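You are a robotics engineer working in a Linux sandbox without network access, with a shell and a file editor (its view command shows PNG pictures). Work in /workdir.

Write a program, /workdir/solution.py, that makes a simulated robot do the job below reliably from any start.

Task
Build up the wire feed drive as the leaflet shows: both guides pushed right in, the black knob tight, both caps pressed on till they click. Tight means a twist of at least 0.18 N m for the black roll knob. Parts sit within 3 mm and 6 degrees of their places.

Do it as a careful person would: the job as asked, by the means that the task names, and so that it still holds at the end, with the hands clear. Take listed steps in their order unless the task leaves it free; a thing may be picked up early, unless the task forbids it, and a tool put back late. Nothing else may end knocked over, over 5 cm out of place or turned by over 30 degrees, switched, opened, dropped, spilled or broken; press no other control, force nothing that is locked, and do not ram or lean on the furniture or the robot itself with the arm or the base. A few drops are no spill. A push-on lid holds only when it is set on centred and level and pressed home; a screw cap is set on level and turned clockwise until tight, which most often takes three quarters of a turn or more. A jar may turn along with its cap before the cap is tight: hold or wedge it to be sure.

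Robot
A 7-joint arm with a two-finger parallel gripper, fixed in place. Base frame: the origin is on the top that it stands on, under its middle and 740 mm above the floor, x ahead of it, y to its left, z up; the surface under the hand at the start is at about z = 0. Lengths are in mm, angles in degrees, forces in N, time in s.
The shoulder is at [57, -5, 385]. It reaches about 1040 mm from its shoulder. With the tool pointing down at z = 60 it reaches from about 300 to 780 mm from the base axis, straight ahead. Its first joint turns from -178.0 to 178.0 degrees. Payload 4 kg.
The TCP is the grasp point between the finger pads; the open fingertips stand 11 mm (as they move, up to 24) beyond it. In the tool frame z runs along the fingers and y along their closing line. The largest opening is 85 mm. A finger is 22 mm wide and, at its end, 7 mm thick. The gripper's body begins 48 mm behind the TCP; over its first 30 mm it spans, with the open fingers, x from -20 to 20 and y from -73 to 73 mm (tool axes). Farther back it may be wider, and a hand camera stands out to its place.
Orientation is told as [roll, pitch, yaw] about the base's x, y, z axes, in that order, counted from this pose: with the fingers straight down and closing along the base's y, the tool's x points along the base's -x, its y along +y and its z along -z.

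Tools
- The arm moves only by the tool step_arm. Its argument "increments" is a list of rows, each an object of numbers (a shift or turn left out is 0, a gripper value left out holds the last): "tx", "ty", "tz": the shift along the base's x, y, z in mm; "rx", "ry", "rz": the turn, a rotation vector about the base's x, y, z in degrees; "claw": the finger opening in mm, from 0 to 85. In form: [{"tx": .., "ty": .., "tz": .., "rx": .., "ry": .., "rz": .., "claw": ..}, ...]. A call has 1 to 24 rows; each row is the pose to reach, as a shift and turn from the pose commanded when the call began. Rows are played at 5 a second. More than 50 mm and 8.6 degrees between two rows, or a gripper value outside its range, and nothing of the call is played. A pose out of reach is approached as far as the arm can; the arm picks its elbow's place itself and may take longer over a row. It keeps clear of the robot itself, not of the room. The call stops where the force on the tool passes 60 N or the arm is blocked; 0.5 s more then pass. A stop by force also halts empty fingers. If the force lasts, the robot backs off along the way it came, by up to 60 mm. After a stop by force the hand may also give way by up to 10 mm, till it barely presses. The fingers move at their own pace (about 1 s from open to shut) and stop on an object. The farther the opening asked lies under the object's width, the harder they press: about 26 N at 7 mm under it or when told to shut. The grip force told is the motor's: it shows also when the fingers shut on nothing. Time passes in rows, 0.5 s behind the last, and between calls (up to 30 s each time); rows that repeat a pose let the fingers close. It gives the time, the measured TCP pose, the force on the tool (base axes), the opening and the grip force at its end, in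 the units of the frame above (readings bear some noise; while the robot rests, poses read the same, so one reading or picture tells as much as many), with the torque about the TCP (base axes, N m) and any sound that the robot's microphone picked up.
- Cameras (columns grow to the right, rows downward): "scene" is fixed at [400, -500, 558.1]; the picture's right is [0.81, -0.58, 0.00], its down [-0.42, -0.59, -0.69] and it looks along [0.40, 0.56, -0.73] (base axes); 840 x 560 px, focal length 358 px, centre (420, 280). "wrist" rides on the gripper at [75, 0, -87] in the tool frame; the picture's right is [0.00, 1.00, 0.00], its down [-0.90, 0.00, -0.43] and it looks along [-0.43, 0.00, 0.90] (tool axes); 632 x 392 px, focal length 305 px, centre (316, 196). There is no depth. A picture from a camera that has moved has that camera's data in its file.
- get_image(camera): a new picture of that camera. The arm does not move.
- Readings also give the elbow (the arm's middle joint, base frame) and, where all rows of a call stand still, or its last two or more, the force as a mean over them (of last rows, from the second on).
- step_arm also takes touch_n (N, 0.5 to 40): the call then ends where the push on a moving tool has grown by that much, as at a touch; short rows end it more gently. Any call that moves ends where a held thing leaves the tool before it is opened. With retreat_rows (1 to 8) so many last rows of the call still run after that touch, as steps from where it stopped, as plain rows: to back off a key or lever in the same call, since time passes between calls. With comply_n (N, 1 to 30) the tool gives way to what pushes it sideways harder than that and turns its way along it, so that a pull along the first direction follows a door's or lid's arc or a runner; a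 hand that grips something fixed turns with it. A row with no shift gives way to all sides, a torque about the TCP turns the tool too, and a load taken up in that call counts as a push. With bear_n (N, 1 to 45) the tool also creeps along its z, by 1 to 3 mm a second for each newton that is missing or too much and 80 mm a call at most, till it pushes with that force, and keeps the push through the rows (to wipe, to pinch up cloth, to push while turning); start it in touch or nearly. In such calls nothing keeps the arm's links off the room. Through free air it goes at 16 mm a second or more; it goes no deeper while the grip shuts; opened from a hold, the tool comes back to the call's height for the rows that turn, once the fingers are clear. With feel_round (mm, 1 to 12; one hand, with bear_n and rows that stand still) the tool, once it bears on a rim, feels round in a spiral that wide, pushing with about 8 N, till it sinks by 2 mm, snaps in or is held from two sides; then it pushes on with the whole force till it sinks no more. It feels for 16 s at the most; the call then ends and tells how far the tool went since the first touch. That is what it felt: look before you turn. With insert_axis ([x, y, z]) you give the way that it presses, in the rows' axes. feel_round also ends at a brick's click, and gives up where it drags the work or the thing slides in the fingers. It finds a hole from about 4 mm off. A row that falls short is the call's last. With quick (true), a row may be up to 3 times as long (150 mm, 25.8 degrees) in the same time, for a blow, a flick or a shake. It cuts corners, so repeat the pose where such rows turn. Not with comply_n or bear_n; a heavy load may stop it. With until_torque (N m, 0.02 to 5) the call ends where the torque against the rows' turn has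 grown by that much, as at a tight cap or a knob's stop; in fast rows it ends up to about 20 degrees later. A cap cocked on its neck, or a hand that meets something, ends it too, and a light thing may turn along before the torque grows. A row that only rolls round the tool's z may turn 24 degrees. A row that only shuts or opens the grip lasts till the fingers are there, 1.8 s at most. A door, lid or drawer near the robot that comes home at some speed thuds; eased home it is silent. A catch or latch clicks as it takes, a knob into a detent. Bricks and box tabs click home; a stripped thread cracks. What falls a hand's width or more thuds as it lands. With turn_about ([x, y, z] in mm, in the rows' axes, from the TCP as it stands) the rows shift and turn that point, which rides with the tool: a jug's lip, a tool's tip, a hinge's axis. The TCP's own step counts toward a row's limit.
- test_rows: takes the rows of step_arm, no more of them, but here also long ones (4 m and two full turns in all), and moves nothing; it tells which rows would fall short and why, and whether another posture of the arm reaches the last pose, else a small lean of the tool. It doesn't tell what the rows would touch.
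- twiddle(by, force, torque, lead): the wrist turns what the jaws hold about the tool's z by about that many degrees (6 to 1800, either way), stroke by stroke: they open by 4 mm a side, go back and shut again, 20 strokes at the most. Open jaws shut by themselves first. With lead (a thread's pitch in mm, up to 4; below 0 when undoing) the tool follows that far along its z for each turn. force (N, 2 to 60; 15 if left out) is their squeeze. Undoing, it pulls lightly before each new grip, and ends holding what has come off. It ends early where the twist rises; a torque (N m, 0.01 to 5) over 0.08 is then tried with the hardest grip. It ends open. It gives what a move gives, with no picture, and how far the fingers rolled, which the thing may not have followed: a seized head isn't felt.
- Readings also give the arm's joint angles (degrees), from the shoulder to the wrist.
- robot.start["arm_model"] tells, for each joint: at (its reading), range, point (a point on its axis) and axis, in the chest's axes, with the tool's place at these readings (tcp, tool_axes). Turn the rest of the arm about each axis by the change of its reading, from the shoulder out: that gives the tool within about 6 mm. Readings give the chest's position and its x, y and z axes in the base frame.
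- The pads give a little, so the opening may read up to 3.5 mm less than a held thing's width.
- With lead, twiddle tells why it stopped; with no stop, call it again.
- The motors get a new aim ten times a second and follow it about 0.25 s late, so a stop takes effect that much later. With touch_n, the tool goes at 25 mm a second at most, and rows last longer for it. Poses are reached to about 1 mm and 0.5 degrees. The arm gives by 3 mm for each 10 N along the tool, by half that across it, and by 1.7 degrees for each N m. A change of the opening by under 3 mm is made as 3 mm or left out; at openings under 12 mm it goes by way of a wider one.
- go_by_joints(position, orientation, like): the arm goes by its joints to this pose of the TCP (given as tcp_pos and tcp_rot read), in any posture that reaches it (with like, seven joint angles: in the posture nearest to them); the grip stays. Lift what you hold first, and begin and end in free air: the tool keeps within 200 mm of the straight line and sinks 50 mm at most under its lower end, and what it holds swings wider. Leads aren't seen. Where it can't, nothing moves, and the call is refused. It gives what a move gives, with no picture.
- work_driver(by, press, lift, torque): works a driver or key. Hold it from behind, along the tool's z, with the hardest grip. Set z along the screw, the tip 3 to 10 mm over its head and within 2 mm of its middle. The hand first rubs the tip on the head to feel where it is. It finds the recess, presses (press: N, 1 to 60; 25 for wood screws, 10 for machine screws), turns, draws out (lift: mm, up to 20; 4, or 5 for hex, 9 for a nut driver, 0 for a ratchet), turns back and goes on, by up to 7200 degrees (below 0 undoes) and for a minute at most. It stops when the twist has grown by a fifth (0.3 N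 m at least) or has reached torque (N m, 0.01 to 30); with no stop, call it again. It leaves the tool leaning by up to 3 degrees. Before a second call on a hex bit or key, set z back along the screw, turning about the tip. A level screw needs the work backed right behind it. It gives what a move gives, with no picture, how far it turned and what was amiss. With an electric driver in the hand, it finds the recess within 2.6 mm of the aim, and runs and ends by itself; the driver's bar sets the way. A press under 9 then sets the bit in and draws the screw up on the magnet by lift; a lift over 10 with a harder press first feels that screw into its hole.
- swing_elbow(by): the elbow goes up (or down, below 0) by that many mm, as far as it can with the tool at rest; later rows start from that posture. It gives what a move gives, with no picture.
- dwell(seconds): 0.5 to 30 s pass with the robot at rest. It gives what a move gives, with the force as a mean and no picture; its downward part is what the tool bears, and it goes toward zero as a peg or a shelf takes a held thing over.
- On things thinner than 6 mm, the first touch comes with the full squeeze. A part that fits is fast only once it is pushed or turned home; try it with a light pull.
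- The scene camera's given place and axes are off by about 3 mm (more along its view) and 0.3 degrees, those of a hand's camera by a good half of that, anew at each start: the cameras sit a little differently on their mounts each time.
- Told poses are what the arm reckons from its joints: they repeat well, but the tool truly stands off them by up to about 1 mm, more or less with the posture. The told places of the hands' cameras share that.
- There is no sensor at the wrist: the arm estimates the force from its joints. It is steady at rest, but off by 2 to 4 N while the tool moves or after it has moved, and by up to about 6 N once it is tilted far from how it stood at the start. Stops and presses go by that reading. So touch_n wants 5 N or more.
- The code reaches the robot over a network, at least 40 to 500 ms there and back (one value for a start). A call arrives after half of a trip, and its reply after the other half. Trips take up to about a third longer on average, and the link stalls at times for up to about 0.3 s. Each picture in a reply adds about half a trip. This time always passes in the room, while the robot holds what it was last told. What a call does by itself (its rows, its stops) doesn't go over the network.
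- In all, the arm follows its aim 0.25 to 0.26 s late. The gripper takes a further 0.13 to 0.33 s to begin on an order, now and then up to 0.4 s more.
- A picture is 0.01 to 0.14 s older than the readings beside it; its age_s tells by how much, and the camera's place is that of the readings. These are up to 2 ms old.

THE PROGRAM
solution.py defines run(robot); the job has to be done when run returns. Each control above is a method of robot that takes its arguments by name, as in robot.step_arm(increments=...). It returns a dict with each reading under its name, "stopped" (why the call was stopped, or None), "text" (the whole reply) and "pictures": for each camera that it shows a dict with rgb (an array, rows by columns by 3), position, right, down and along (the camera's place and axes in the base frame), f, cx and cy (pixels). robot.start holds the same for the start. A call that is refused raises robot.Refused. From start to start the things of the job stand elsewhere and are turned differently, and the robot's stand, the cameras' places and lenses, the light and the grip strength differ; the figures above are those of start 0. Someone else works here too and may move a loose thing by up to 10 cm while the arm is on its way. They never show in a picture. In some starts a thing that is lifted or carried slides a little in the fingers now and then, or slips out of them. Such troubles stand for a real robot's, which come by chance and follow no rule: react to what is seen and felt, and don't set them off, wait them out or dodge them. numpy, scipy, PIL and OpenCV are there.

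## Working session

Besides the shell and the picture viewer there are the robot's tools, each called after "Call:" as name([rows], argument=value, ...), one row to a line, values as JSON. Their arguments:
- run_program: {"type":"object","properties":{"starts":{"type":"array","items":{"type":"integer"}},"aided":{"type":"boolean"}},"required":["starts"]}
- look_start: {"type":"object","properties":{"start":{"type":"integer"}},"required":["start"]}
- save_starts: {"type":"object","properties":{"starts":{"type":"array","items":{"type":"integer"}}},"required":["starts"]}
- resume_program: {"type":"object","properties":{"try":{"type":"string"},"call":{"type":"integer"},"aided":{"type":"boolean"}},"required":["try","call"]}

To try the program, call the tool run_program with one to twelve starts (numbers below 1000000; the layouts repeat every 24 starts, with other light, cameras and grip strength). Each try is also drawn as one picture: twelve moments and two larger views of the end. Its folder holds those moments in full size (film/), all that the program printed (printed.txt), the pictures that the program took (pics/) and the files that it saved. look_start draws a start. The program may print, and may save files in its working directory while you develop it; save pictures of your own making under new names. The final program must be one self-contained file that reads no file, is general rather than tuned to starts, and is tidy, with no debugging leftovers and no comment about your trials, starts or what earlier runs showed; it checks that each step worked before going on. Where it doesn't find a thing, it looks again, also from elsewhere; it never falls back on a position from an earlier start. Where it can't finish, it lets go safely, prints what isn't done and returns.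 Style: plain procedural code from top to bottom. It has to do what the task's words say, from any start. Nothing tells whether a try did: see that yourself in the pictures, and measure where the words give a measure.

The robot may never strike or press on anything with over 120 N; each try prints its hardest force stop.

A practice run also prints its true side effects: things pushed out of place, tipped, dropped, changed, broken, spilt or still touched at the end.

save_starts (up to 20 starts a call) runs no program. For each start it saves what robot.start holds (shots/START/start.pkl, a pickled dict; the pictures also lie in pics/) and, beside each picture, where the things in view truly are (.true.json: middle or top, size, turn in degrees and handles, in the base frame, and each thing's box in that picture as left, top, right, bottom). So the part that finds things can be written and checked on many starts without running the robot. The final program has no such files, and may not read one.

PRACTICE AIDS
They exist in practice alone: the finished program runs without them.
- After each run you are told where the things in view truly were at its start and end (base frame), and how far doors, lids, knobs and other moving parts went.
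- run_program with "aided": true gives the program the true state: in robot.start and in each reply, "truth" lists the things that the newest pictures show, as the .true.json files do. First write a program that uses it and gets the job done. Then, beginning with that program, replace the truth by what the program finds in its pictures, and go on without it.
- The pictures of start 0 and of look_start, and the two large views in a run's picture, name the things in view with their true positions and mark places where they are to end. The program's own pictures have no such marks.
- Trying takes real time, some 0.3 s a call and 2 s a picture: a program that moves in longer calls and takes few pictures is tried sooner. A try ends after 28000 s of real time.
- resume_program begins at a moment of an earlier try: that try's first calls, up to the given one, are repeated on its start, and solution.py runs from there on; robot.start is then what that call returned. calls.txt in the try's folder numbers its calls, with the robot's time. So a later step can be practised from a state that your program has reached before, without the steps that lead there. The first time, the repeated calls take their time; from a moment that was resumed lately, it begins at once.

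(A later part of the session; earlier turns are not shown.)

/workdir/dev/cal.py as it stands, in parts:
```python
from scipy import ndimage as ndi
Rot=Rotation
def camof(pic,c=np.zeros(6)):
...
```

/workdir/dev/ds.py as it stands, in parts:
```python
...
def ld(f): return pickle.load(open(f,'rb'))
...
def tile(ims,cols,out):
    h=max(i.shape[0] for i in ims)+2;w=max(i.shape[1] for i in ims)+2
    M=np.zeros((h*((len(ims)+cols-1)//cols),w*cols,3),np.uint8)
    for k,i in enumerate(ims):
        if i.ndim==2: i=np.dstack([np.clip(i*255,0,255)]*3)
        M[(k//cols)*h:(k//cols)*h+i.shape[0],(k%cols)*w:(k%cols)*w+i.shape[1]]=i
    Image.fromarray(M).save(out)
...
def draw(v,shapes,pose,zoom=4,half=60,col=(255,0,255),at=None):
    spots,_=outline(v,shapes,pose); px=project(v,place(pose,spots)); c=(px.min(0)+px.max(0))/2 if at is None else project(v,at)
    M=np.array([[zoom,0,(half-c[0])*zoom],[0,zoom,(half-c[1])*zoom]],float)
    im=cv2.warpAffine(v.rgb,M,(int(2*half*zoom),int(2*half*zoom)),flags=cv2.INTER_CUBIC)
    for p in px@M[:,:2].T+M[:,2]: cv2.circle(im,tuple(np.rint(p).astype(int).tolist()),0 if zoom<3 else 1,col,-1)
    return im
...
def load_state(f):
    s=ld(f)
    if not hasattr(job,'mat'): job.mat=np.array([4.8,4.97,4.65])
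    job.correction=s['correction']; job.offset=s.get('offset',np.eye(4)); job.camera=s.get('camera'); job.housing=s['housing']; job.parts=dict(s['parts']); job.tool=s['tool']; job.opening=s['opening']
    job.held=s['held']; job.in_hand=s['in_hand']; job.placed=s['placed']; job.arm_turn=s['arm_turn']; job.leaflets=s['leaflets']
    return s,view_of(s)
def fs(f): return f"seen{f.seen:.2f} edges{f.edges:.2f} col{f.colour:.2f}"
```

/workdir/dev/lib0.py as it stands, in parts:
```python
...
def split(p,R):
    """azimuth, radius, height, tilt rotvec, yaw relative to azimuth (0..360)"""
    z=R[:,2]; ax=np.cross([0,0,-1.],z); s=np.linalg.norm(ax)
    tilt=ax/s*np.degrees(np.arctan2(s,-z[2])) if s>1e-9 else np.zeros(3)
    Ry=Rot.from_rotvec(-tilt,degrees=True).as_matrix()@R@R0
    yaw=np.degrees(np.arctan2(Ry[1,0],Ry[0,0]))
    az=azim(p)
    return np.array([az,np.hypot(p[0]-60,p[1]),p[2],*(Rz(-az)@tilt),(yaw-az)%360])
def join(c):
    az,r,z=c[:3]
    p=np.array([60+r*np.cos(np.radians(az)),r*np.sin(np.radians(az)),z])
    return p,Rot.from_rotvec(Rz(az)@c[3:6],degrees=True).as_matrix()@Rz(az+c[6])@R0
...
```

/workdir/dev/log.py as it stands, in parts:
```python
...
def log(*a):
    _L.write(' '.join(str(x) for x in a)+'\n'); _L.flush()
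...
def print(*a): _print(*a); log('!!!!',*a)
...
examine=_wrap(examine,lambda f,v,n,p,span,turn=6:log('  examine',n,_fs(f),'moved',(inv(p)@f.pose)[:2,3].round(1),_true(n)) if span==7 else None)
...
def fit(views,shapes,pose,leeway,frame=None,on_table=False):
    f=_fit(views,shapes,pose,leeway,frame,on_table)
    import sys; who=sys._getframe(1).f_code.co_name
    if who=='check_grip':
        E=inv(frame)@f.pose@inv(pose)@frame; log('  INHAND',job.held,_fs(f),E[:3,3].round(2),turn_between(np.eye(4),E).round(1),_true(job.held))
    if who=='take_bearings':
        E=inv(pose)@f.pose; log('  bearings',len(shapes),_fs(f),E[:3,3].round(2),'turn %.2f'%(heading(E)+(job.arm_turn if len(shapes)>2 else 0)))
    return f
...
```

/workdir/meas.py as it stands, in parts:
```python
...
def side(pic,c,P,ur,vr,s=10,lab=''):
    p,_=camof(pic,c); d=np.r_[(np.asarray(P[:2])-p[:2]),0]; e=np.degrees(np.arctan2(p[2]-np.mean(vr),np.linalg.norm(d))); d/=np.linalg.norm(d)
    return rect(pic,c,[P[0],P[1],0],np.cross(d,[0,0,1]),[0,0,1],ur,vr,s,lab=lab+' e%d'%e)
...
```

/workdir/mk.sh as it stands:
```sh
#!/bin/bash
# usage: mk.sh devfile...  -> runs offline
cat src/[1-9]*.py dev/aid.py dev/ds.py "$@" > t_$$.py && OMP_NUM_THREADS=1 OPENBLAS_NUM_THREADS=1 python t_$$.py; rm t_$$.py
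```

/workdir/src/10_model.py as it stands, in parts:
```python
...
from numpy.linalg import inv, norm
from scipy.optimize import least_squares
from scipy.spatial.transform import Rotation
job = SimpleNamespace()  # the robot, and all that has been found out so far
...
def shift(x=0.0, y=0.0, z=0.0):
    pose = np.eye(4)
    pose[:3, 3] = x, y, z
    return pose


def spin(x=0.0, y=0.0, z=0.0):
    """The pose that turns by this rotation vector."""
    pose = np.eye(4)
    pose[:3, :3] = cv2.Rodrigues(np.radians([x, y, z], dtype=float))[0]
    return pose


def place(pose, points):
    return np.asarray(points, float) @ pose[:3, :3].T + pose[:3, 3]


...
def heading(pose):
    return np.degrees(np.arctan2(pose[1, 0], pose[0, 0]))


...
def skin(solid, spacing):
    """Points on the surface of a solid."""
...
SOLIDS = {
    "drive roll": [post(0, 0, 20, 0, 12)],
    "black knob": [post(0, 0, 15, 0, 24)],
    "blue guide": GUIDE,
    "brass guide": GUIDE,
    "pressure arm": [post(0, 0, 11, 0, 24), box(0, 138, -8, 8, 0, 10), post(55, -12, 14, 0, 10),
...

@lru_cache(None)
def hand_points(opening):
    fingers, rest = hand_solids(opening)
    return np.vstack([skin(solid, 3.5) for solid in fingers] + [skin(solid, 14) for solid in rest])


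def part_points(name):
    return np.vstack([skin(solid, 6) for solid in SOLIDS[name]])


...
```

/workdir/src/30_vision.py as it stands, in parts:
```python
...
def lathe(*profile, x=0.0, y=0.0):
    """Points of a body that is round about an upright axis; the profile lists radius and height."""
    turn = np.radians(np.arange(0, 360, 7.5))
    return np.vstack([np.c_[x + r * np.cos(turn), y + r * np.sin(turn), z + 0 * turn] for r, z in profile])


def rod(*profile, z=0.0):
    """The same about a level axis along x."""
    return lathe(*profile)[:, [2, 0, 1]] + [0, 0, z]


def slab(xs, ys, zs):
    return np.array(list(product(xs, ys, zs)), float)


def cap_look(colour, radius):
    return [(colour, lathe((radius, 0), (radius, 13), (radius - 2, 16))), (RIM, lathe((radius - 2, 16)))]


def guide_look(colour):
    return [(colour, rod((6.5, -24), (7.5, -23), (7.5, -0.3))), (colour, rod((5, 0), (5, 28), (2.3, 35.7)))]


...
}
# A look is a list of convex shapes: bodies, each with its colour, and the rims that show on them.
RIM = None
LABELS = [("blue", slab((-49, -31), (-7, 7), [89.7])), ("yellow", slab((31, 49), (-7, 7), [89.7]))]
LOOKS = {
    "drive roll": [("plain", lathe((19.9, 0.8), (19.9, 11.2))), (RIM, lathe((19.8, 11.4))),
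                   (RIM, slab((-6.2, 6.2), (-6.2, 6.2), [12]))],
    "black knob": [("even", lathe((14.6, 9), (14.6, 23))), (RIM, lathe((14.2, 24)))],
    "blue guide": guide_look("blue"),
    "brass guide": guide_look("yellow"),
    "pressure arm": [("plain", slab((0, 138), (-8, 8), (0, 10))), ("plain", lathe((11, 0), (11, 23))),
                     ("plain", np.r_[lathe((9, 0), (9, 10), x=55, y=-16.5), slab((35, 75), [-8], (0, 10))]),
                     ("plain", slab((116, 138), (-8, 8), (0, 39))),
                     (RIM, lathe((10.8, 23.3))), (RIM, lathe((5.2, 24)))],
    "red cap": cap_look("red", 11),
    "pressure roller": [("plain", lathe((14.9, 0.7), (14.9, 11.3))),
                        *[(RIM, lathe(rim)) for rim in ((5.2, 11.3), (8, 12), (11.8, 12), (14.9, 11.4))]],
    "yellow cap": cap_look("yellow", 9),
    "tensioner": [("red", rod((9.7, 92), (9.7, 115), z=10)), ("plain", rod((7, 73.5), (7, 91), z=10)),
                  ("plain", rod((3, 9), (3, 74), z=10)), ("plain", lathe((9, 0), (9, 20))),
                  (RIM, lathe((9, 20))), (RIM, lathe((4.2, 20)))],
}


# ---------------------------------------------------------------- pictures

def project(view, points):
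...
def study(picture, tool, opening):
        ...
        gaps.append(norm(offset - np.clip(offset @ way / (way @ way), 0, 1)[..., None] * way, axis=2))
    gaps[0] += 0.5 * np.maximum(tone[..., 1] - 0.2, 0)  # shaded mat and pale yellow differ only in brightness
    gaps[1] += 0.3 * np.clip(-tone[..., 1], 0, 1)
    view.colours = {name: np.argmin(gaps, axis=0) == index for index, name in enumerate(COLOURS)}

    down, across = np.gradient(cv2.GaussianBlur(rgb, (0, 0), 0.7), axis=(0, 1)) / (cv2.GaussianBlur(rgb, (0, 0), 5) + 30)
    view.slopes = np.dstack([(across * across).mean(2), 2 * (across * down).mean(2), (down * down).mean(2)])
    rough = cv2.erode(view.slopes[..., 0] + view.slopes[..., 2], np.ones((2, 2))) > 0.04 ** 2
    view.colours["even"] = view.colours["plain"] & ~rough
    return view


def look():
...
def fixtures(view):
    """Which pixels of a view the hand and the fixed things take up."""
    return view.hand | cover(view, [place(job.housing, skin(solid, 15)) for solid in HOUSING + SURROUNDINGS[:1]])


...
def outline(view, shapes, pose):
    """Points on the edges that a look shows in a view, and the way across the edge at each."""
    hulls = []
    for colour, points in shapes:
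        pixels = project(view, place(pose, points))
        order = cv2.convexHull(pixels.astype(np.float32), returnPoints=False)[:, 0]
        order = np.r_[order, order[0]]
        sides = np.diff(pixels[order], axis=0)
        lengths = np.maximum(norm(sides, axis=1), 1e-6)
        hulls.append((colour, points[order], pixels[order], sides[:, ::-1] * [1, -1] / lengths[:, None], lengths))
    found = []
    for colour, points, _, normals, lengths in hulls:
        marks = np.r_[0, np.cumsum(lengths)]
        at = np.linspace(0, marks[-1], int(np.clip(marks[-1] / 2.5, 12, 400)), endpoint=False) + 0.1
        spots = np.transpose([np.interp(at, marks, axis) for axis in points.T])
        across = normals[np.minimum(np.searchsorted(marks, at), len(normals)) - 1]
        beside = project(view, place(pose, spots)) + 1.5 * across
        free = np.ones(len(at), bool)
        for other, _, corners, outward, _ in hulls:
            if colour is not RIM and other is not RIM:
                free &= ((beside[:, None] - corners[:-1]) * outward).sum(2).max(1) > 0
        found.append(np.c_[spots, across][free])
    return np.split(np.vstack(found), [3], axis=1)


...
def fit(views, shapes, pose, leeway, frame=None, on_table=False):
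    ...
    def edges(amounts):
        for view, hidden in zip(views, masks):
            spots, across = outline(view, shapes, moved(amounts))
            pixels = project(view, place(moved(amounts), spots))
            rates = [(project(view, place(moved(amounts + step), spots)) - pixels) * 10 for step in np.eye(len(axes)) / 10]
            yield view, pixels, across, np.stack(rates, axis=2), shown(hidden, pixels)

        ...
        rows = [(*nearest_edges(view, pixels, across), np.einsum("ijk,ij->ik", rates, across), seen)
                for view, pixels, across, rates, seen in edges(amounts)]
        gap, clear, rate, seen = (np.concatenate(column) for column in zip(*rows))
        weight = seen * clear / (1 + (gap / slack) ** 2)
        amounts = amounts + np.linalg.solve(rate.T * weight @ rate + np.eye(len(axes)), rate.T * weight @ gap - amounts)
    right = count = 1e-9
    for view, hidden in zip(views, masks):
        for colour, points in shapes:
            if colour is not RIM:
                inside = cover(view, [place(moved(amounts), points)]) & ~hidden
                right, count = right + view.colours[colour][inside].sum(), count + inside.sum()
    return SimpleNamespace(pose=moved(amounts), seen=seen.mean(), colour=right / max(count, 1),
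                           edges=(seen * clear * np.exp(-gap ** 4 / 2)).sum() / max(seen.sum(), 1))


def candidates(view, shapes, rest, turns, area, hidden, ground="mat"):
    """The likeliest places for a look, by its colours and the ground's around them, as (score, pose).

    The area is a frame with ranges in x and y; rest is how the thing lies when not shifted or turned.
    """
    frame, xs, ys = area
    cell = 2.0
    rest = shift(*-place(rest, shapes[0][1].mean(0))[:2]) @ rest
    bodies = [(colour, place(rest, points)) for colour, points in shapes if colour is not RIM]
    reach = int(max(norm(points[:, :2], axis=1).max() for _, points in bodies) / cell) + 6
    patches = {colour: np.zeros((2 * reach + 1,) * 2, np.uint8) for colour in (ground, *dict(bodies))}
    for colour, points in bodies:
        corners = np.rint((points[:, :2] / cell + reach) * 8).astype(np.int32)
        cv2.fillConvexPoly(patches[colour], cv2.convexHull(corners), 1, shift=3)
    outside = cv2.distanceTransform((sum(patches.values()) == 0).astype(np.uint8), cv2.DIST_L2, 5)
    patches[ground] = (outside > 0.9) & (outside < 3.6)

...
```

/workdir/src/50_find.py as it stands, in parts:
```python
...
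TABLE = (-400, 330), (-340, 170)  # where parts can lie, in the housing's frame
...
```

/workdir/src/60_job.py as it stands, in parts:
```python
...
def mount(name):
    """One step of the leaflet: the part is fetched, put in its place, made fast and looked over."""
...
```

View /workdir/v/a.png

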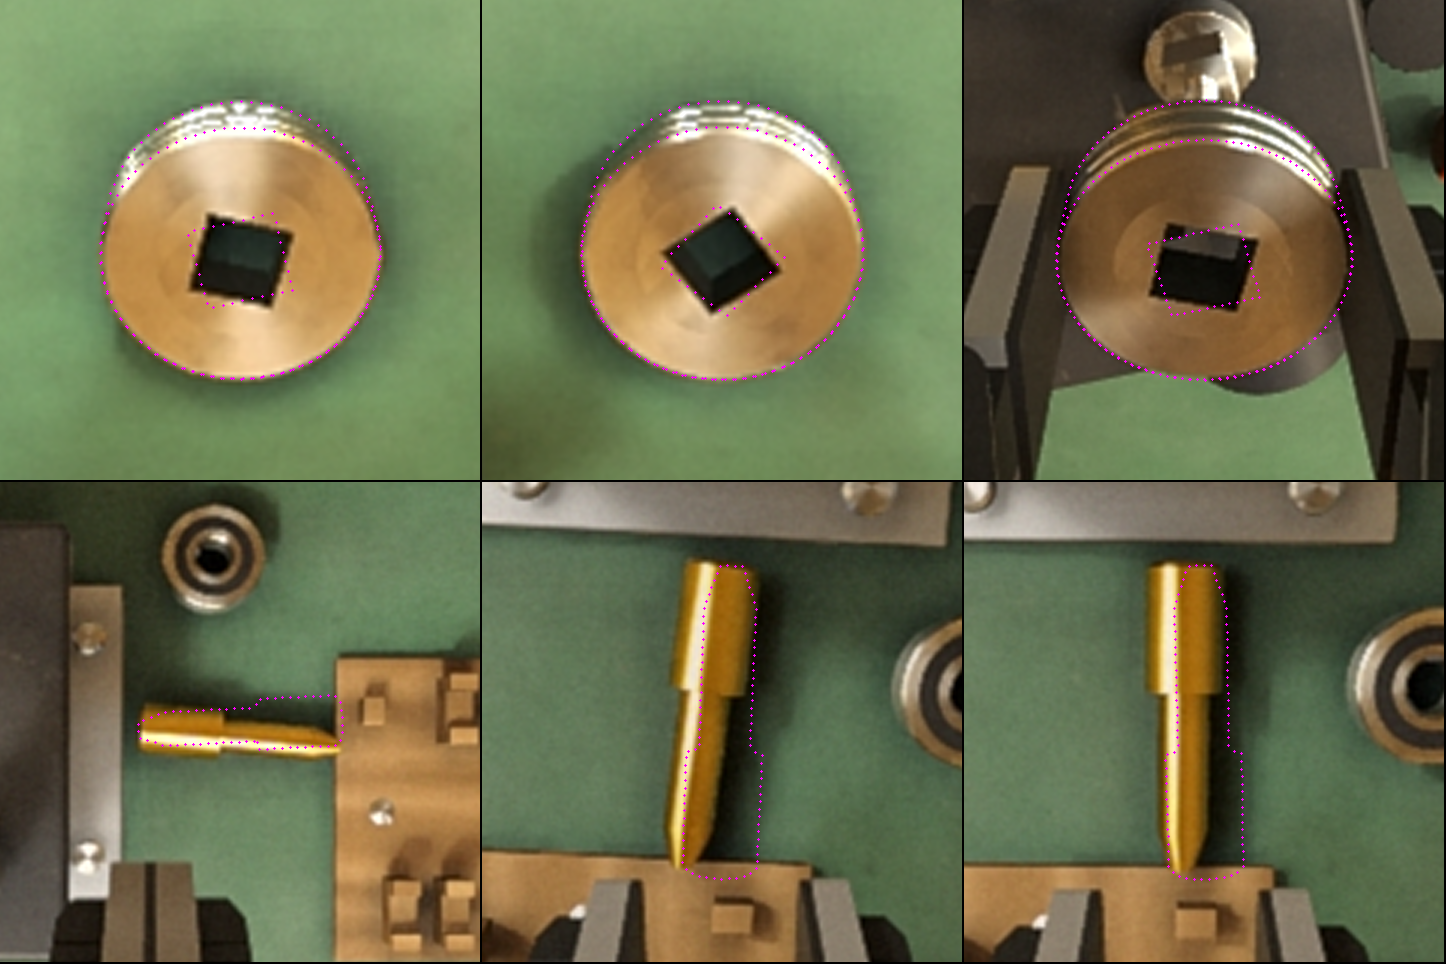

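```bash
cd /workdir && cat > dev/t10.py <<'E'
ims=[]
R='runs/020_start32/'
for p in ('p026','p027','p028'):
    s,v=load_state(R+p+'.pkl'); name='brass guide'
    rough = candidates(v, LOOKS[name], shift(z=7.5), range(0,360,6), (job.housing, *TABLE), fixtures(v))
    for sc,P in rough:
        f=examine(v,name,P,5); L=inv(job.housing)@f.pose
        print(p,round(sc,2),(inv(job.housing)@P)[:2,3].round(1),round(heading(inv(job.housing)@P)),'->',L[:2,3].round(1),round(heading(L)),fs(f))
    im=np.zeros_like(v.rgb)
    for c,col in (('mat',(0,120,0)),('yellow',(255,255,0)),('plain',(128,128,128)),('blue',(0,0,255)),('red',(255,0,0))): im[v.colours[c]]=col
    im[fixtures(v)]//=2
    ims+=[v.rgb,im]
tile(ims[:4],2,'v/a.png')
E
./mk.sh dev/t10.py
```

```text
p026 0.56 [129.7   4.4] -6 -> [135.4   3.3] -3 seen0.89 edges0.53 col0.64
p026 0.47 [122.3   6.4] -174 -> [124.9   6.4] -175 seen0.68 edges0.52 col0.49
p026 0.46 [146.2   4. ] 180 -> [146.6   6.7] -177 seen0.84 edges0.56 col0.51
p026 0.43 [149.7   2.4] -6 -> [149.2   7.3] -9 seen0.70 edges0.45 col0.48
p027 0.67 [129.7   4.4] -6 -> [135.7   3.6] -5 seen0.88 edges0.82 col0.80
p027 0.66 [ 129.6 -165.7] -84 -> [ 129.5 -165.8] -89 seen0.58 edges0.38 col0.77
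p027 0.61 [150.6   3.3] 168 -> [147.3   4.9] 174 seen0.82 edges0.48 col0.71
p027 0.55 [128.3   6.4] -174 -> [132.    6.8] -180 seen0.77 edges0.41 col0.59
p028 0.72 [129.8   8. ] 0 -> [132.7   8.3] 0 seen0.84 edges0.78 col0.79
p028 0.66 [ 129.6 -165.7] -84 -> [ 129.7 -165.6] -89 seen0.59 edges0.40 col0.78
p028 0.62 [136.2  12. ] 180 -> [139.8  12.2] -179 seen0.89 edges0.60 col0.66
p028 0.58 [149.8   8. ] 0 -> [149.5  12.3] 1 seen0.70 edges0.55 col0.56
```

View /workdir/v/a.png

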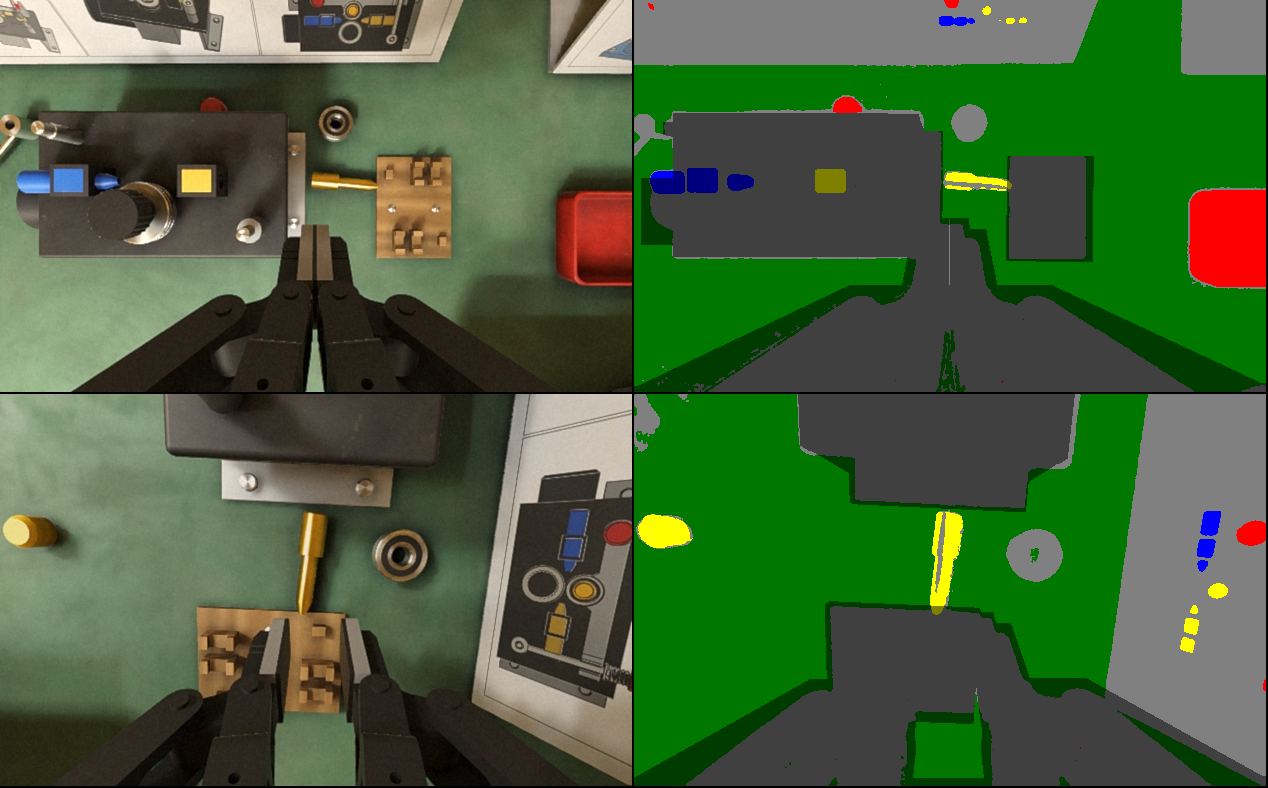

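```bash
cd /workdir && grep -n twiddle runs/020_start40/calls.txt; for s in 28 29 31 32 37 38 44; do grep twiddle runs/020_start$s/calls.txt | awk '{printf "%s ", $2}'; echo; done
cat > solution.py <<'E'
def run(robot):
    for k in range(5):
        r=robot.twiddle(by=1800, torque=0.35, lead=1.0)
        print(r['clock'],r['tcp_pos'],r['stopped'],{k:v for k,v in r.items() if k not in ('stopped','text','clock','tcp_pos','tcp_rot','force','grip_width','joint angles','elbow','chest position','chest axes','truth','pictures')})
E
```

```text
62:62 182.9 s twiddle
63:63 242.9 s twiddle
64:64 307.5 s twiddle
65:65 376.0 s twiddle
66:66 440.8 s twiddle
67:67 501.5 s twiddle
73:73 538.0 s twiddle
189.5 250.4 310.1 
227.5 288.4 338.8 
492.3 552.7 612.6 
215.6 275.5 326.9 
186.8 247.4 299.6 
263.6 324.8 375.7 
206.8 267.9 320.2 
```

Call:
resume_program(try="runs/020_start40", call=61)

```text
start 40: the program ran to its end; ended at 441 s after 5 calls; force stops 0; side effects: none; picture: runs/021_start40/film.png
truly, at the start (base frame, mm): square-bored drive roll middle [249.0, 341.0, 6.0], turned 39.0 degrees; pressure arm middle [210.0, 577.0, 20.0], turned 2.0 degrees; pressure roller middle [96.0, 347.0, 6.0], turned -85.0 degrees; blue inlet guide middle [355.0, 213.0, 18.0], turned -180.0 degrees; brass outlet guide middle [295.0, 217.0, 18.0], turned 0.0 degrees; orange-knobbed tensioner middle [383.0, 686.0, 10.0], turned -36.0 degrees; black roll knob middle [269.0, 413.0, 12.0], turned -32.0 degrees; red pivot cap middle [210.0, 259.0, 8.0], turned 167.0 degrees; yellow axle cap middle [121.0, 289.0, 8.0], turned -28.0 degrees; feed drive leaflet middle [558.0, 456.0, 133.0], turned -90.0 degrees
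truly, at the end (base frame, mm): square-bored drive roll middle [324.0, 420.0, 78.0], turned 90.0 degrees; pressure arm middle [210.0, 577.0, 20.0], turned 2.0 degrees; pressure roller middle [96.0, 347.0, 6.0], turned -85.0 degrees; blue inlet guide middle [355.0, 213.0, 18.0], turned -180.0 degrees; brass outlet guide middle [295.0, 217.0, 18.0], turned 0.0 degrees; orange-knobbed tensioner middle [383.0, 686.0, 10.0], turned -36.0 degrees; black roll knob middle [324.0, 420.0, 96.0], turned -34.0 degrees; red pivot cap middle [210.0, 259.0, 8.0], turned 167.0 degrees; yellow axle cap middle [121.0, 289.0, 8.0], turned -28.0 degrees; feed drive leaflet middle [558.0, 456.0, 133.0], turned -90.0 degrees; red tray middle [300.0, 30.0, 12.0], turned -90.0 degrees
182.9 [324.5, 420.6, 123.3] None {'mean force': [-0.42, -0.98, 1.09], 'moment': [0.27, 0.01, -0.01], 'grip_force': 0.0, 'fingers rolled': 1030.0, 'strokes': 6}
242.9 [323.8, 420.2, 122.3] None {'mean force': [-0.12, -1.52, 0.55], 'moment': [0.4, -0.11, -0.05], 'grip_force': 0.1, 'fingers rolled': 740.0, 'strokes': 5}
307.5 [323.1, 420.4, 120.9] None {'mean force': [-0.07, -2.64, 0.08], 'moment': [0.49, 0.0, 0.02], 'grip_force': 0.1, 'fingers rolled': 454.0, 'strokes': 6}
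376.0 [322.8, 420.7, 120.8] None {'mean force': [-1.09, -1.48, 0.14], 'moment': [0.21, -0.17, -0.06], 'grip_force': 0.0, 'fingers rolled': 414.0, 'strokes': 7}
440.8 [323.3, 420.1, 120.4] None {'mean force': [-0.02, -1.65, -0.7], 'moment': [0.31, 0.12, -0.21], 'grip_force': 0.1, 'fingers rolled': 414.0, 'strokes': 7}
```

```bash
cd /workdir && cat > solution.py <<'E'
import numpy as np
def run(robot):
    def yaw():
        r=robot.get_image(camera='wrist')
        return [(t['centre'][2],t['yaw']) for t in r['truth'] if 'knob' in t['name'] and 'black' in t['name']]
    def go(p):
        r=robot.step_arm(increments=[{}]); d=np.array(p)-r['tcp_pos']
        return robot.step_arm(increments=[dict(tx=d[0],ty=d[1],tz=d[2])]*2)
    for tq in (0.06,0.12,0.2,0.28,0.35,0.45):
        go([324.5,420.3,119.0])
        r=robot.twiddle(by=720, torque=tq, lead=1.0)
        print(tq,r['clock'],r['tcp_pos'],r['stopped'],r['fingers rolled'],r['strokes'],r['moment'],yaw())
    go([324.5,420.3,119.0])
    r=robot.step_arm(increments=[dict(claw=0)]*3); print(r['moment'],r['grip_force'],r['joint angles'][6])
    for k in range(5):
        r=robot.step_arm(increments=[dict(rz=-1.5),dict(rz=-3),dict(rz=-3),dict(rz=-3)]); print(r['moment'],r['tcp_rot'],r['stopped'],yaw())
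E
```

```text
(no output)
```

Call:
resume_program(try="runs/020_start40", call=63, aided=true)

```text
start 40: the program ran to its end; ended at 446 s after 37 calls; force stops 0; side effects: feed knob is still touched; picture: runs/022_start40/film.png
truly, at the start (base frame, mm): square-bored drive roll middle [249.0, 341.0, 6.0], turned 39.0 degrees; pressure arm middle [210.0, 577.0, 20.0], turned 2.0 degrees; pressure roller middle [96.0, 347.0, 6.0], turned -85.0 degrees; blue inlet guide middle [355.0, 213.0, 18.0], turned -180.0 degrees; brass outlet guide middle [295.0, 217.0, 18.0], turned 0.0 degrees; orange-knobbed tensioner middle [383.0, 686.0, 10.0], turned -36.0 degrees; black roll knob middle [269.0, 413.0, 12.0], turned -32.0 degrees; red pivot cap middle [210.0, 259.0, 8.0], turned 167.0 degrees; yellow axle cap middle [121.0, 289.0, 8.0], turned -28.0 degrees; feed drive leaflet middle [558.0, 456.0, 133.0], turned -90.0 degrees
truly, at the end (base frame, mm): square-bored drive roll middle [324.0, 420.0, 78.0], turned 90.0 degrees; pressure arm middle [210.0, 577.0, 20.0], turned 2.0 degrees; pressure roller middle [96.0, 347.0, 6.0], turned -85.0 degrees; blue inlet guide middle [355.0, 213.0, 18.0], turned -180.0 degrees; brass outlet guide middle [295.0, 217.0, 18.0], turned 0.0 degrees; orange-knobbed tensioner middle [383.0, 686.0, 10.0], turned -36.0 degrees; black roll knob middle [324.0, 420.0, 96.0], turned -33.0 degrees; red pivot cap middle [210.0, 259.0, 8.0], turned 167.0 degrees; yellow axle cap middle [121.0, 289.0, 8.0], turned -28.0 degrees; feed drive leaflet middle [558.0, 456.0, 133.0], turned -90.0 degrees; red tray middle [300.0, 30.0, 12.0], turned -90.0 degrees
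0.06 295.3 [324.0, 420.3, 118.9] the twist at the wrist rose to the torque asked for 372.0 5 [0.23, -0.26, 0.08] [(96.0, -25.0)]
0.12 309.2 [324.4, 420.4, 118.9] the twist at the wrist rose to the torque asked for 1.0 2 [0.29, -0.13, 0.01] [(96.0, -25.0)]
0.2 326.1 [325.1, 419.9, 119.1] the twist at the wrist rose to the torque asked for 21.0 2 [0.3, -0.03, -0.06] [(96.0, -28.0)]
0.28 340.4 [324.6, 420.0, 119.2] the twist at the wrist rose to the torque asked for 1.0 2 [0.2, -0.23, 0.0] [(96.0, -29.0)]
0.35 373.6 [323.8, 420.4, 119.6] the twist at the wrist rose to the torque asked for 137.0 4 [0.16, -0.13, -0.14] [(96.0, -32.0)]
0.45 433.7 [324.2, 420.6, 120.0] it turns too hard, or the strokes slip, at about 0.31 N m 439.0 7 [0.18, 0.0, -0.02] [(96.0, -33.0)]
[0.23, 0.13, -0.11] 22.6 -125.0
[0.23, 0.29, 0.05] [-0.7, -0.1, 82.1] None [(96.0, -33.0)]
[0.19, 0.2, 0.03] [-1.0, 0.0, 78.9] None [(96.0, -33.0)]
[0.33, 0.09, 0.04] [-0.9, 0.0, 76.2] None [(96.0, -33.0)]
[0.3, -0.29, 0.02] [-0.7, 0.0, 72.9] None [(96.0, -33.0)]
[0.25, -0.14, 0.28] [-0.9, -0.4, 70.3] None [(96.0, -33.0)]
```

```bash
cd /workdir && cat > dev/stats.py <<'E'
import re,sys,glob,collections,numpy as np
logs=[f for a in sys.argv[1:] for f in glob.glob(f'runs/{a}_start*/log.txt')]
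D=collections.defaultdict(list)
for f in logs:
    for l in open(f):
        m=re.match(r'\s+(SIGHTED|examine|INHAND) (.+?) seen([\d.]+) edges([\d.]+) col([\d.]+) (?:proud (\S+))?',l)
        if m: D[m[1],m[2]].append([float(m[3]),float(m[4]),float(m[5]),float(m[6] or 0)])
        m=re.match(r'\s+bearings (\d+) seen([\d.]+) edges([\d.]+) col([\d.]+) \[(.*?)\] turn (\S+)',l)
        if m and float(m[2])>0.45: D['bearings',m[1]].append([float(m[3]),*map(float,m[5].split()),float(m[6])])
np.set_printoptions(suppress=True,precision=2,linewidth=200)
for k,a in sorted(D.items()):
    a=np.array(a); print(*k,len(a),' | '.join(' '.join('%.2f'%x for x in np.percentile(c,[0,10,50,90,100])) for c in a.T[(1 if k[0]!='bearings' else 0):] if c.any()))
E
python dev/stats.py 019 020
cat > dev/t12.py <<'E'
import re,collections
D=collections.defaultdict(list)
for d in sorted(glob.glob('runs/019_start*')+glob.glob('runs/020_start*')):
    for f in sorted(glob.glob(d+'/p*.pkl')):
        s=ld(f)
        if not s['held']: continue
        s,v=load_state(f); job.tool=v.mount@inv(job.camera); name=job.held
        frame=job.tool@job.in_hand; frame[:3,:3]=job.tool[:3,:3]
        r=fit([v],LOOKS[name],job.tool@job.in_hand,(4,0.6,5,0,0,0),frame); e=place(inv(frame),r.pose[:3,3])
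        D[name].append(f"{e[0]:.1f},{e[2]:.1f}({r.edges:.2f})")
for n,a in D.items(): print(n,*a)
E
./mk.sh dev/t12.py
```

```text
INHAND black knob 12 0.36 0.42 0.60 0.70 0.72 | 0.79 0.90 0.92 0.93 0.93
INHAND blue guide 11 0.65 0.76 0.85 0.89 0.91 | 0.75 0.75 0.79 0.80 0.81
INHAND brass guide 10 0.59 0.67 0.72 0.76 0.79 | 0.68 0.68 0.71 0.74 0.74
INHAND drive roll 16 0.44 0.61 0.79 0.85 0.88 | 0.99 1.00 1.00 1.00 1.00
INHAND pressure arm 10 0.57 0.63 0.70 0.76 0.76 | 0.99 0.99 1.00 1.00 1.00
INHAND pressure roller 9 0.80 0.82 0.84 0.85 0.86 | 0.99 0.99 1.00 1.00 1.00
INHAND red cap 10 0.76 0.79 0.82 0.87 0.87 | 0.99 0.99 0.99 1.00 1.00
INHAND tensioner 9 0.62 0.65 0.69 0.73 0.75 | 0.88 0.89 0.90 0.92 0.92
INHAND yellow cap 9 0.82 0.82 0.85 0.88 0.89 | 0.90 0.91 0.92 0.94 0.94
SIGHTED black knob 27 0.19 0.28 0.56 0.66 0.73 | 0.53 0.68 0.88 0.92 0.93 | -1.30 -0.80 2.80 7.98 9.90
SIGHTED blue guide 22 0.45 0.49 0.53 0.56 0.57 | 0.83 0.84 0.86 0.88 0.89 | -0.10 0.10 0.30 0.49 0.70
SIGHTED brass guide 20 0.33 0.34 0.38 0.41 0.45 | 0.70 0.71 0.74 0.77 0.78 | -0.40 -0.31 0.10 0.51 0.60
SIGHTED drive roll 12 0.73 0.76 0.81 0.84 0.86 | 1.00 1.00 1.00 1.00 1.00 | 0.40 0.42 0.80 1.09 1.30
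SIGHTED pressure arm 10 0.73 0.74 0.80 0.82 0.83 | 0.99 0.99 0.99 1.00 1.00 | 0.10 0.10 0.30 0.40 0.40
SIGHTED pressure roller 9 0.71 0.73 0.76 0.78 0.80 | 1.00 1.00 1.00 1.00 1.00 | 0.00 0.08 0.30 1.24 1.40
SIGHTED red cap 20 0.65 0.67 0.72 0.77 0.78 | 0.99 0.99 0.99 1.00 1.00 | 0.30 0.76 1.40 2.01 2.50
SIGHTED tensioner 9 0.63 0.68 0.73 0.77 0.77 | 0.92 0.92 0.93 0.93 0.93 | -0.70 0.02 0.50 0.92 1.00
SIGHTED yellow cap 18 0.69 0.70 0.78 0.82 0.84 | 0.92 0.94 0.95 0.97 0.98 | -0.20 0.47 1.40 2.66 2.90
bearings 2 152 0.78 0.90 0.95 0.97 0.99 | -0.58 -0.25 0.00 0.29 0.60 | -0.76 -0.39 -0.01 0.33 0.93 | -1.82 -0.41 0.02 0.46 1.11
bearings 6 87 0.49 0.56 0.62 0.77 0.84 | -0.28 -0.08 0.20 0.49 0.95
examine black knob 17 0.02 0.56 0.65 0.79 0.83 | 0.00 0.68 0.82 0.88 0.91
examine blue guide 11 0.74 0.77 0.86 0.89 0.90 | 0.91 0.91 0.91 0.92 0.92
examine brass guide 16 0.50 0.56 0.70 0.77 0.79 | 0.64 0.68 0.80 0.83 0.87
examine drive roll 21 0.65 0.70 0.83 0.89 0.95 | 0.90 0.92 0.94 0.99 1.00
examine pressure arm 12 0.60 0.65 0.69 0.80 0.82 | 0.76 0.78 0.95 0.99 0.99
examine pressure roller 10 0.80 0.82 0.84 0.87 0.90 | 0.86 0.88 0.91 0.97 0.97
examine red cap 14 0.61 0.67 0.74 0.88 0.89 | 0.94 0.97 0.99 0.99 1.00
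examine tensioner 13 0.57 0.61 0.67 0.75 0.75 | 0.64 0.68 0.77 0.82 0.87
examine yellow cap 10 0.74 0.77 0.79 0.81 0.83 | 0.87 0.90 1.00 1.00 1.00
drive roll 1.3,-0.4(0.81) 0.1,-0.0(0.83) 0.3,2.9(0.81) 0.5,-0.6(0.86) 0.2,-0.7(0.87) -0.1,-1.0(0.86) 0.9,-0.8(0.79) 0.3,-0.1(0.64) -0.4,0.9(0.69) -0.7,1.3(0.82) 0.7,2.1(0.78) 0.4,-1.2(0.85) 1.4,-0.5(0.79) 1.1,-0.8(0.82) 0.7,-0.5(0.81) 0.3,-0.2(0.70)
black knob -0.6,1.0(0.66) 1.3,-2.1(0.41) -0.5,0.5(0.72) 4.8,-5.6(0.41) -0.4,0.4(0.69) -0.8,1.1(0.62) -1.3,1.6(0.64) -1.2,1.9(0.67) -0.9,1.0(0.51) -0.5,0.1(0.70) -0.1,1.0(0.72) -1.7,1.9(0.55)
blue guide 0.0,1.2(0.87) -1.0,2.1(0.84) -0.4,1.1(0.87) -0.8,1.0(0.85) -0.5,1.4(0.80) -0.4,1.3(0.84) -0.9,1.2(0.88) -0.2,1.5(0.88) -0.8,0.9(0.91) -0.2,1.0(0.88) -1.0,2.3(0.78)
brass guide -1.1,2.0(0.85) -1.8,2.7(0.73) -1.2,1.6(0.77) -1.2,0.9(0.81) -0.5,1.5(0.77) -1.1,2.2(0.79) -1.5,2.0(0.78) -1.5,0.8(0.76) -0.4,0.8(0.80) -1.2,2.3(0.78)
pressure arm 0.4,0.0(0.66) -0.3,0.9(0.58) 0.6,-0.3(0.72) 0.0,-0.8(0.77) 0.5,-0.1(0.69) -0.5,0.1(0.71) 0.9,-0.6(0.72) 0.3,-0.2(0.73) 0.1,-0.1(0.67) -0.2,0.1(0.62)
red cap -0.3,1.2(0.88) -1.4,1.9(0.80) -0.3,1.0(0.86) -0.2,-0.0(0.82) 0.4,0.2(0.80) -0.5,1.1(0.86) -0.9,1.0(0.85) -0.6,0.2(0.87) 0.4,-0.6(0.82) -0.9,1.8(0.82)
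pressure roller -0.2,-0.4(0.83) -0.0,-1.0(0.81) 0.3,-0.4(0.84) 0.0,-1.0(0.84) 0.4,-0.2(0.85) 0.1,-0.0(0.85) 0.4,-0.4(0.85) 0.9,-0.8(0.86) 0.4,-0.6(0.86)
yellow cap 0.9,-0.8(0.87) 0.7,-0.9(0.81) -0.1,0.4(0.89) 0.5,-0.3(0.87) 1.0,-0.6(0.81) 0.1,0.4(0.84) -0.0,-0.9(0.82) 0.5,-0.5(0.88) 0.0,-0.2(0.87)
tensioner 0.6,-0.4(0.62) 1.0,-0.6(0.67) -0.2,-0.4(0.70) -0.4,-0.3(0.75) 0.5,-0.4(0.68) 0.2,-0.4(0.68) 0.2,-0.6(0.73) -0.1,-0.6(0.75) 0.3,-0.6(0.69)
```

```bash
cd /workdir && python - <<'E'
p='src/30_vision.py'; s=open(p).read()
s=s.replace('''def cap_look(colour, radius):
    return [(colour, lathe((radius, 0), (radius, 13), (radius - 2, 16))), (RIM, lathe((radius - 2, 16)))]
''','''def cap_look(colour, radius, bore):
    return [(colour, lathe((radius, 0), (radius, 13), (radius - 2, 16))), (TOP, lathe((radius - 2, 16))),
            (UNDER, lathe((radius, 0))), (UNDER, lathe((bore, 0)))]
''')
s=s.replace('''# A look is a list of convex shapes: bodies, each with its colour, and the rims that show on them.
RIM = None
''','''# A look is a list of convex shapes: bodies, each with its colour, and rims that show from one side.
RIMS = TOP, UNDER = "top", "under"
''')
a=s.index('LOOKS = {'); b=s.index('# ---------------------------------------------------------------- pictures')
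s=s[:a]+'''LOOKS = {
    "drive roll": [("plain", lathe((19.9, 0.8), (19.9, 11.2))), (TOP, lathe((19.8, 11.4))),
                   (TOP, slab((-6.2, 6.2), (-6.2, 6.2), [12]))],
    "black knob": [("even", lathe((14.6, 9), (14.6, 23))), ("plain", lathe((9, 0), (9, 9))), (TOP, lathe((14.2, 24))),
                   (UNDER, lathe((9, 0))), (UNDER, lathe((3.2, 0)))],
    "blue guide": guide_look("blue"),
    "brass guide": guide_look("yellow"),
    "pressure arm": [("plain", slab((0, 138), (-8, 8), (0, 10))), ("plain", lathe((11, 0), (11, 23))),
                     ("plain", np.r_[lathe((9, 0), (9, 10), x=55, y=-16.5), slab((35, 75), [-8], (0, 10))]),
                     ("plain", slab((116, 138), (-8, 8), (0, 39))),
                     (TOP, lathe((10.8, 23.3))), (TOP, lathe((5.2, 24))), (UNDER, lathe((5.2, 0)))],
    "red cap": cap_look("red", 11, 5),
    "pressure roller": [("plain", lathe((14.9, 0.7), (14.9, 11.3))),
                        *[(TOP, lathe(rim)) for rim in ((5.2, 11.3), (8, 12), (11.8, 12), (14.9, 11.4))]],
    "yellow cap": cap_look("yellow", 9, 5),
    "tensioner": [("red", rod((9.7, 92), (9.7, 115), z=10)), ("plain", rod((7, 73.5), (7, 91), z=10)),
                  ("plain", rod((3, 9), (3, 74), z=10)), ("plain", lathe((9, 0), (9, 20))),
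                  (TOP, lathe((9, 20))), (TOP, lathe((4.2, 20)))],
}


'''+s[b:]
s=s.replace('''    hulls = []
    for colour, points in shapes:
        pixels''','''    hulls, eye = [], (inv(pose) @ view.mount)[2, 3]
    for colour, points in shapes:
        if colour in RIMS and (eye > points[0, 2]) != (colour == TOP):
            continue
        pixels''')
s=s.replace("if colour is not RIM and other is not RIM:","if colour not in RIMS and other not in RIMS:").replace("if colour is not RIM:","if colour not in RIMS:").replace("if colour is not RIM]","if colour not in RIMS]")
s=s.replace('''    view.colours["even"] = view.colours["plain"] & ~rough
''','''    view.colours["even"] = view.colours["plain"] & ~rough
    view.colours["yellow"] = ndimage.binary_closing(view.colours["yellow"], iterations=3)  # brass has white gleams
    view.slopes[ndimage.binary_erosion(view.colours["mat"], iterations=2)] = 0  # edges within the mat are shadows
''')
open(p,'w').write(s)
p='src/10_model.py'; s=open(p).read()
s=s.replace("from scipy.optimize","from scipy import ndimage\nfrom scipy.optimize")
s=s.replace('''def part_points(name):
    return np.vstack([skin(solid, 6) for solid in SOLIDS[name]])
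''','''@lru_cache(None)
def part_points(name):
    return np.vstack([skin(solid, 6) for solid in SOLIDS[name]])


def laid(name, pose):
    """A part's pose, raised or lowered so that the part rests on the mat."""
    return shift(z=-place(pose, part_points(name))[:, 2].min()) @ pose
''')
open(p,'w').write(s)
E
grep -n RIM src/*.py | grep -v RIMS
cat > dev/t10.py <<'E'
ims=[]
R='runs/019_start27/'
for p,sp in (('p019',5),('p020',5)):
    s,v=load_state(R+p+'.pkl'); name='black knob'
    for tum in (0,180,90):
        P=job.housing@shift(154,-68)@laid(name,spin(x=tum))
        f=fit([v],LOOKS[name],P,(8,8,0,0,0,0),on_table=True); print(p,tum,fs(f)); ims.append(draw(v,LOOKS[name],f.pose,zoom=6,half=38))
tile(ims,3,'v/a.png')
R='runs/020_start32/'
for p in ('p026','p027','p028'):
    s,v=load_state(R+p+'.pkl'); name='brass guide'
    rough = candidates(v, LOOKS[name], shift(z=7.5), range(0,360,6), (job.housing, *TABLE), fixtures(v))
    for sc,P in rough:
        f=examine(v,name,P,5); L=inv(job.housing)@f.pose
        print(p,round(sc,2),(inv(job.housing)@P)[:2,3].round(1),round(heading(inv(job.housing)@P)),'->',L[:2,3].round(1),round(heading(L)),fs(f))
E
./mk.sh dev/t10.py
```

```text
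p019 0 seen0.84 edges0.59 col0.61
p019 180 seen0.81 edges0.47 col0.67
p019 90 seen0.86 edges0.33 col0.59
p020 0 seen0.95 edges0.46 col0.72
p020 180 seen0.98 edges0.30 col0.78
p020 90 seen1.00 edges0.21 col0.44
p026 0.73 [129.7   4.4] -6 -> [135.4   3.3] -3 seen0.89 edges0.53 col0.86
p026 0.63 [122.3   6.4] -174 -> [124.1   6.3] -177 seen0.68 edges0.45 col0.70
p026 0.61 [144.2   4. ] 180 -> [143.4   5.5] 180 seen0.84 edges0.54 col0.70
p026 0.55 [149.8   2. ] 0 -> [145.9   2.9] -2 seen0.74 edges0.40 col0.79
p027 0.8 [129.7   4.4] -6 -> [135.7   3.6] -5 seen0.88 edges0.82 col0.97
p027 0.68 [150.6   3.3] 168 -> [146.9   1.5] 168 seen0.83 edges0.39 col0.84
p027 0.68 [122.3   6.4] -174 -> [127.    6.7] -179 seen0.70 edges0.35 col0.76
p027 0.67 [ 129.6 -165.7] -84 -> [ 129.5 -166. ] -88 seen0.59 edges0.29 col0.77
p028 0.84 [129.8   8. ] 0 -> [132.9   8.3] 0 seen0.83 edges0.79 col0.94
p028 0.71 [144.3  10.4] -174 -> [143.8  11. ] -174 seen0.84 edges0.42 col0.78
p028 0.68 [122.3  10.4] -174 -> [123.9  10.3] -173 seen0.66 edges0.36 col0.77
p028 0.68 [151.7   7.6] 6 -> [146.1   8.2] 0 seen0.74 edges0.54 col0.88
```

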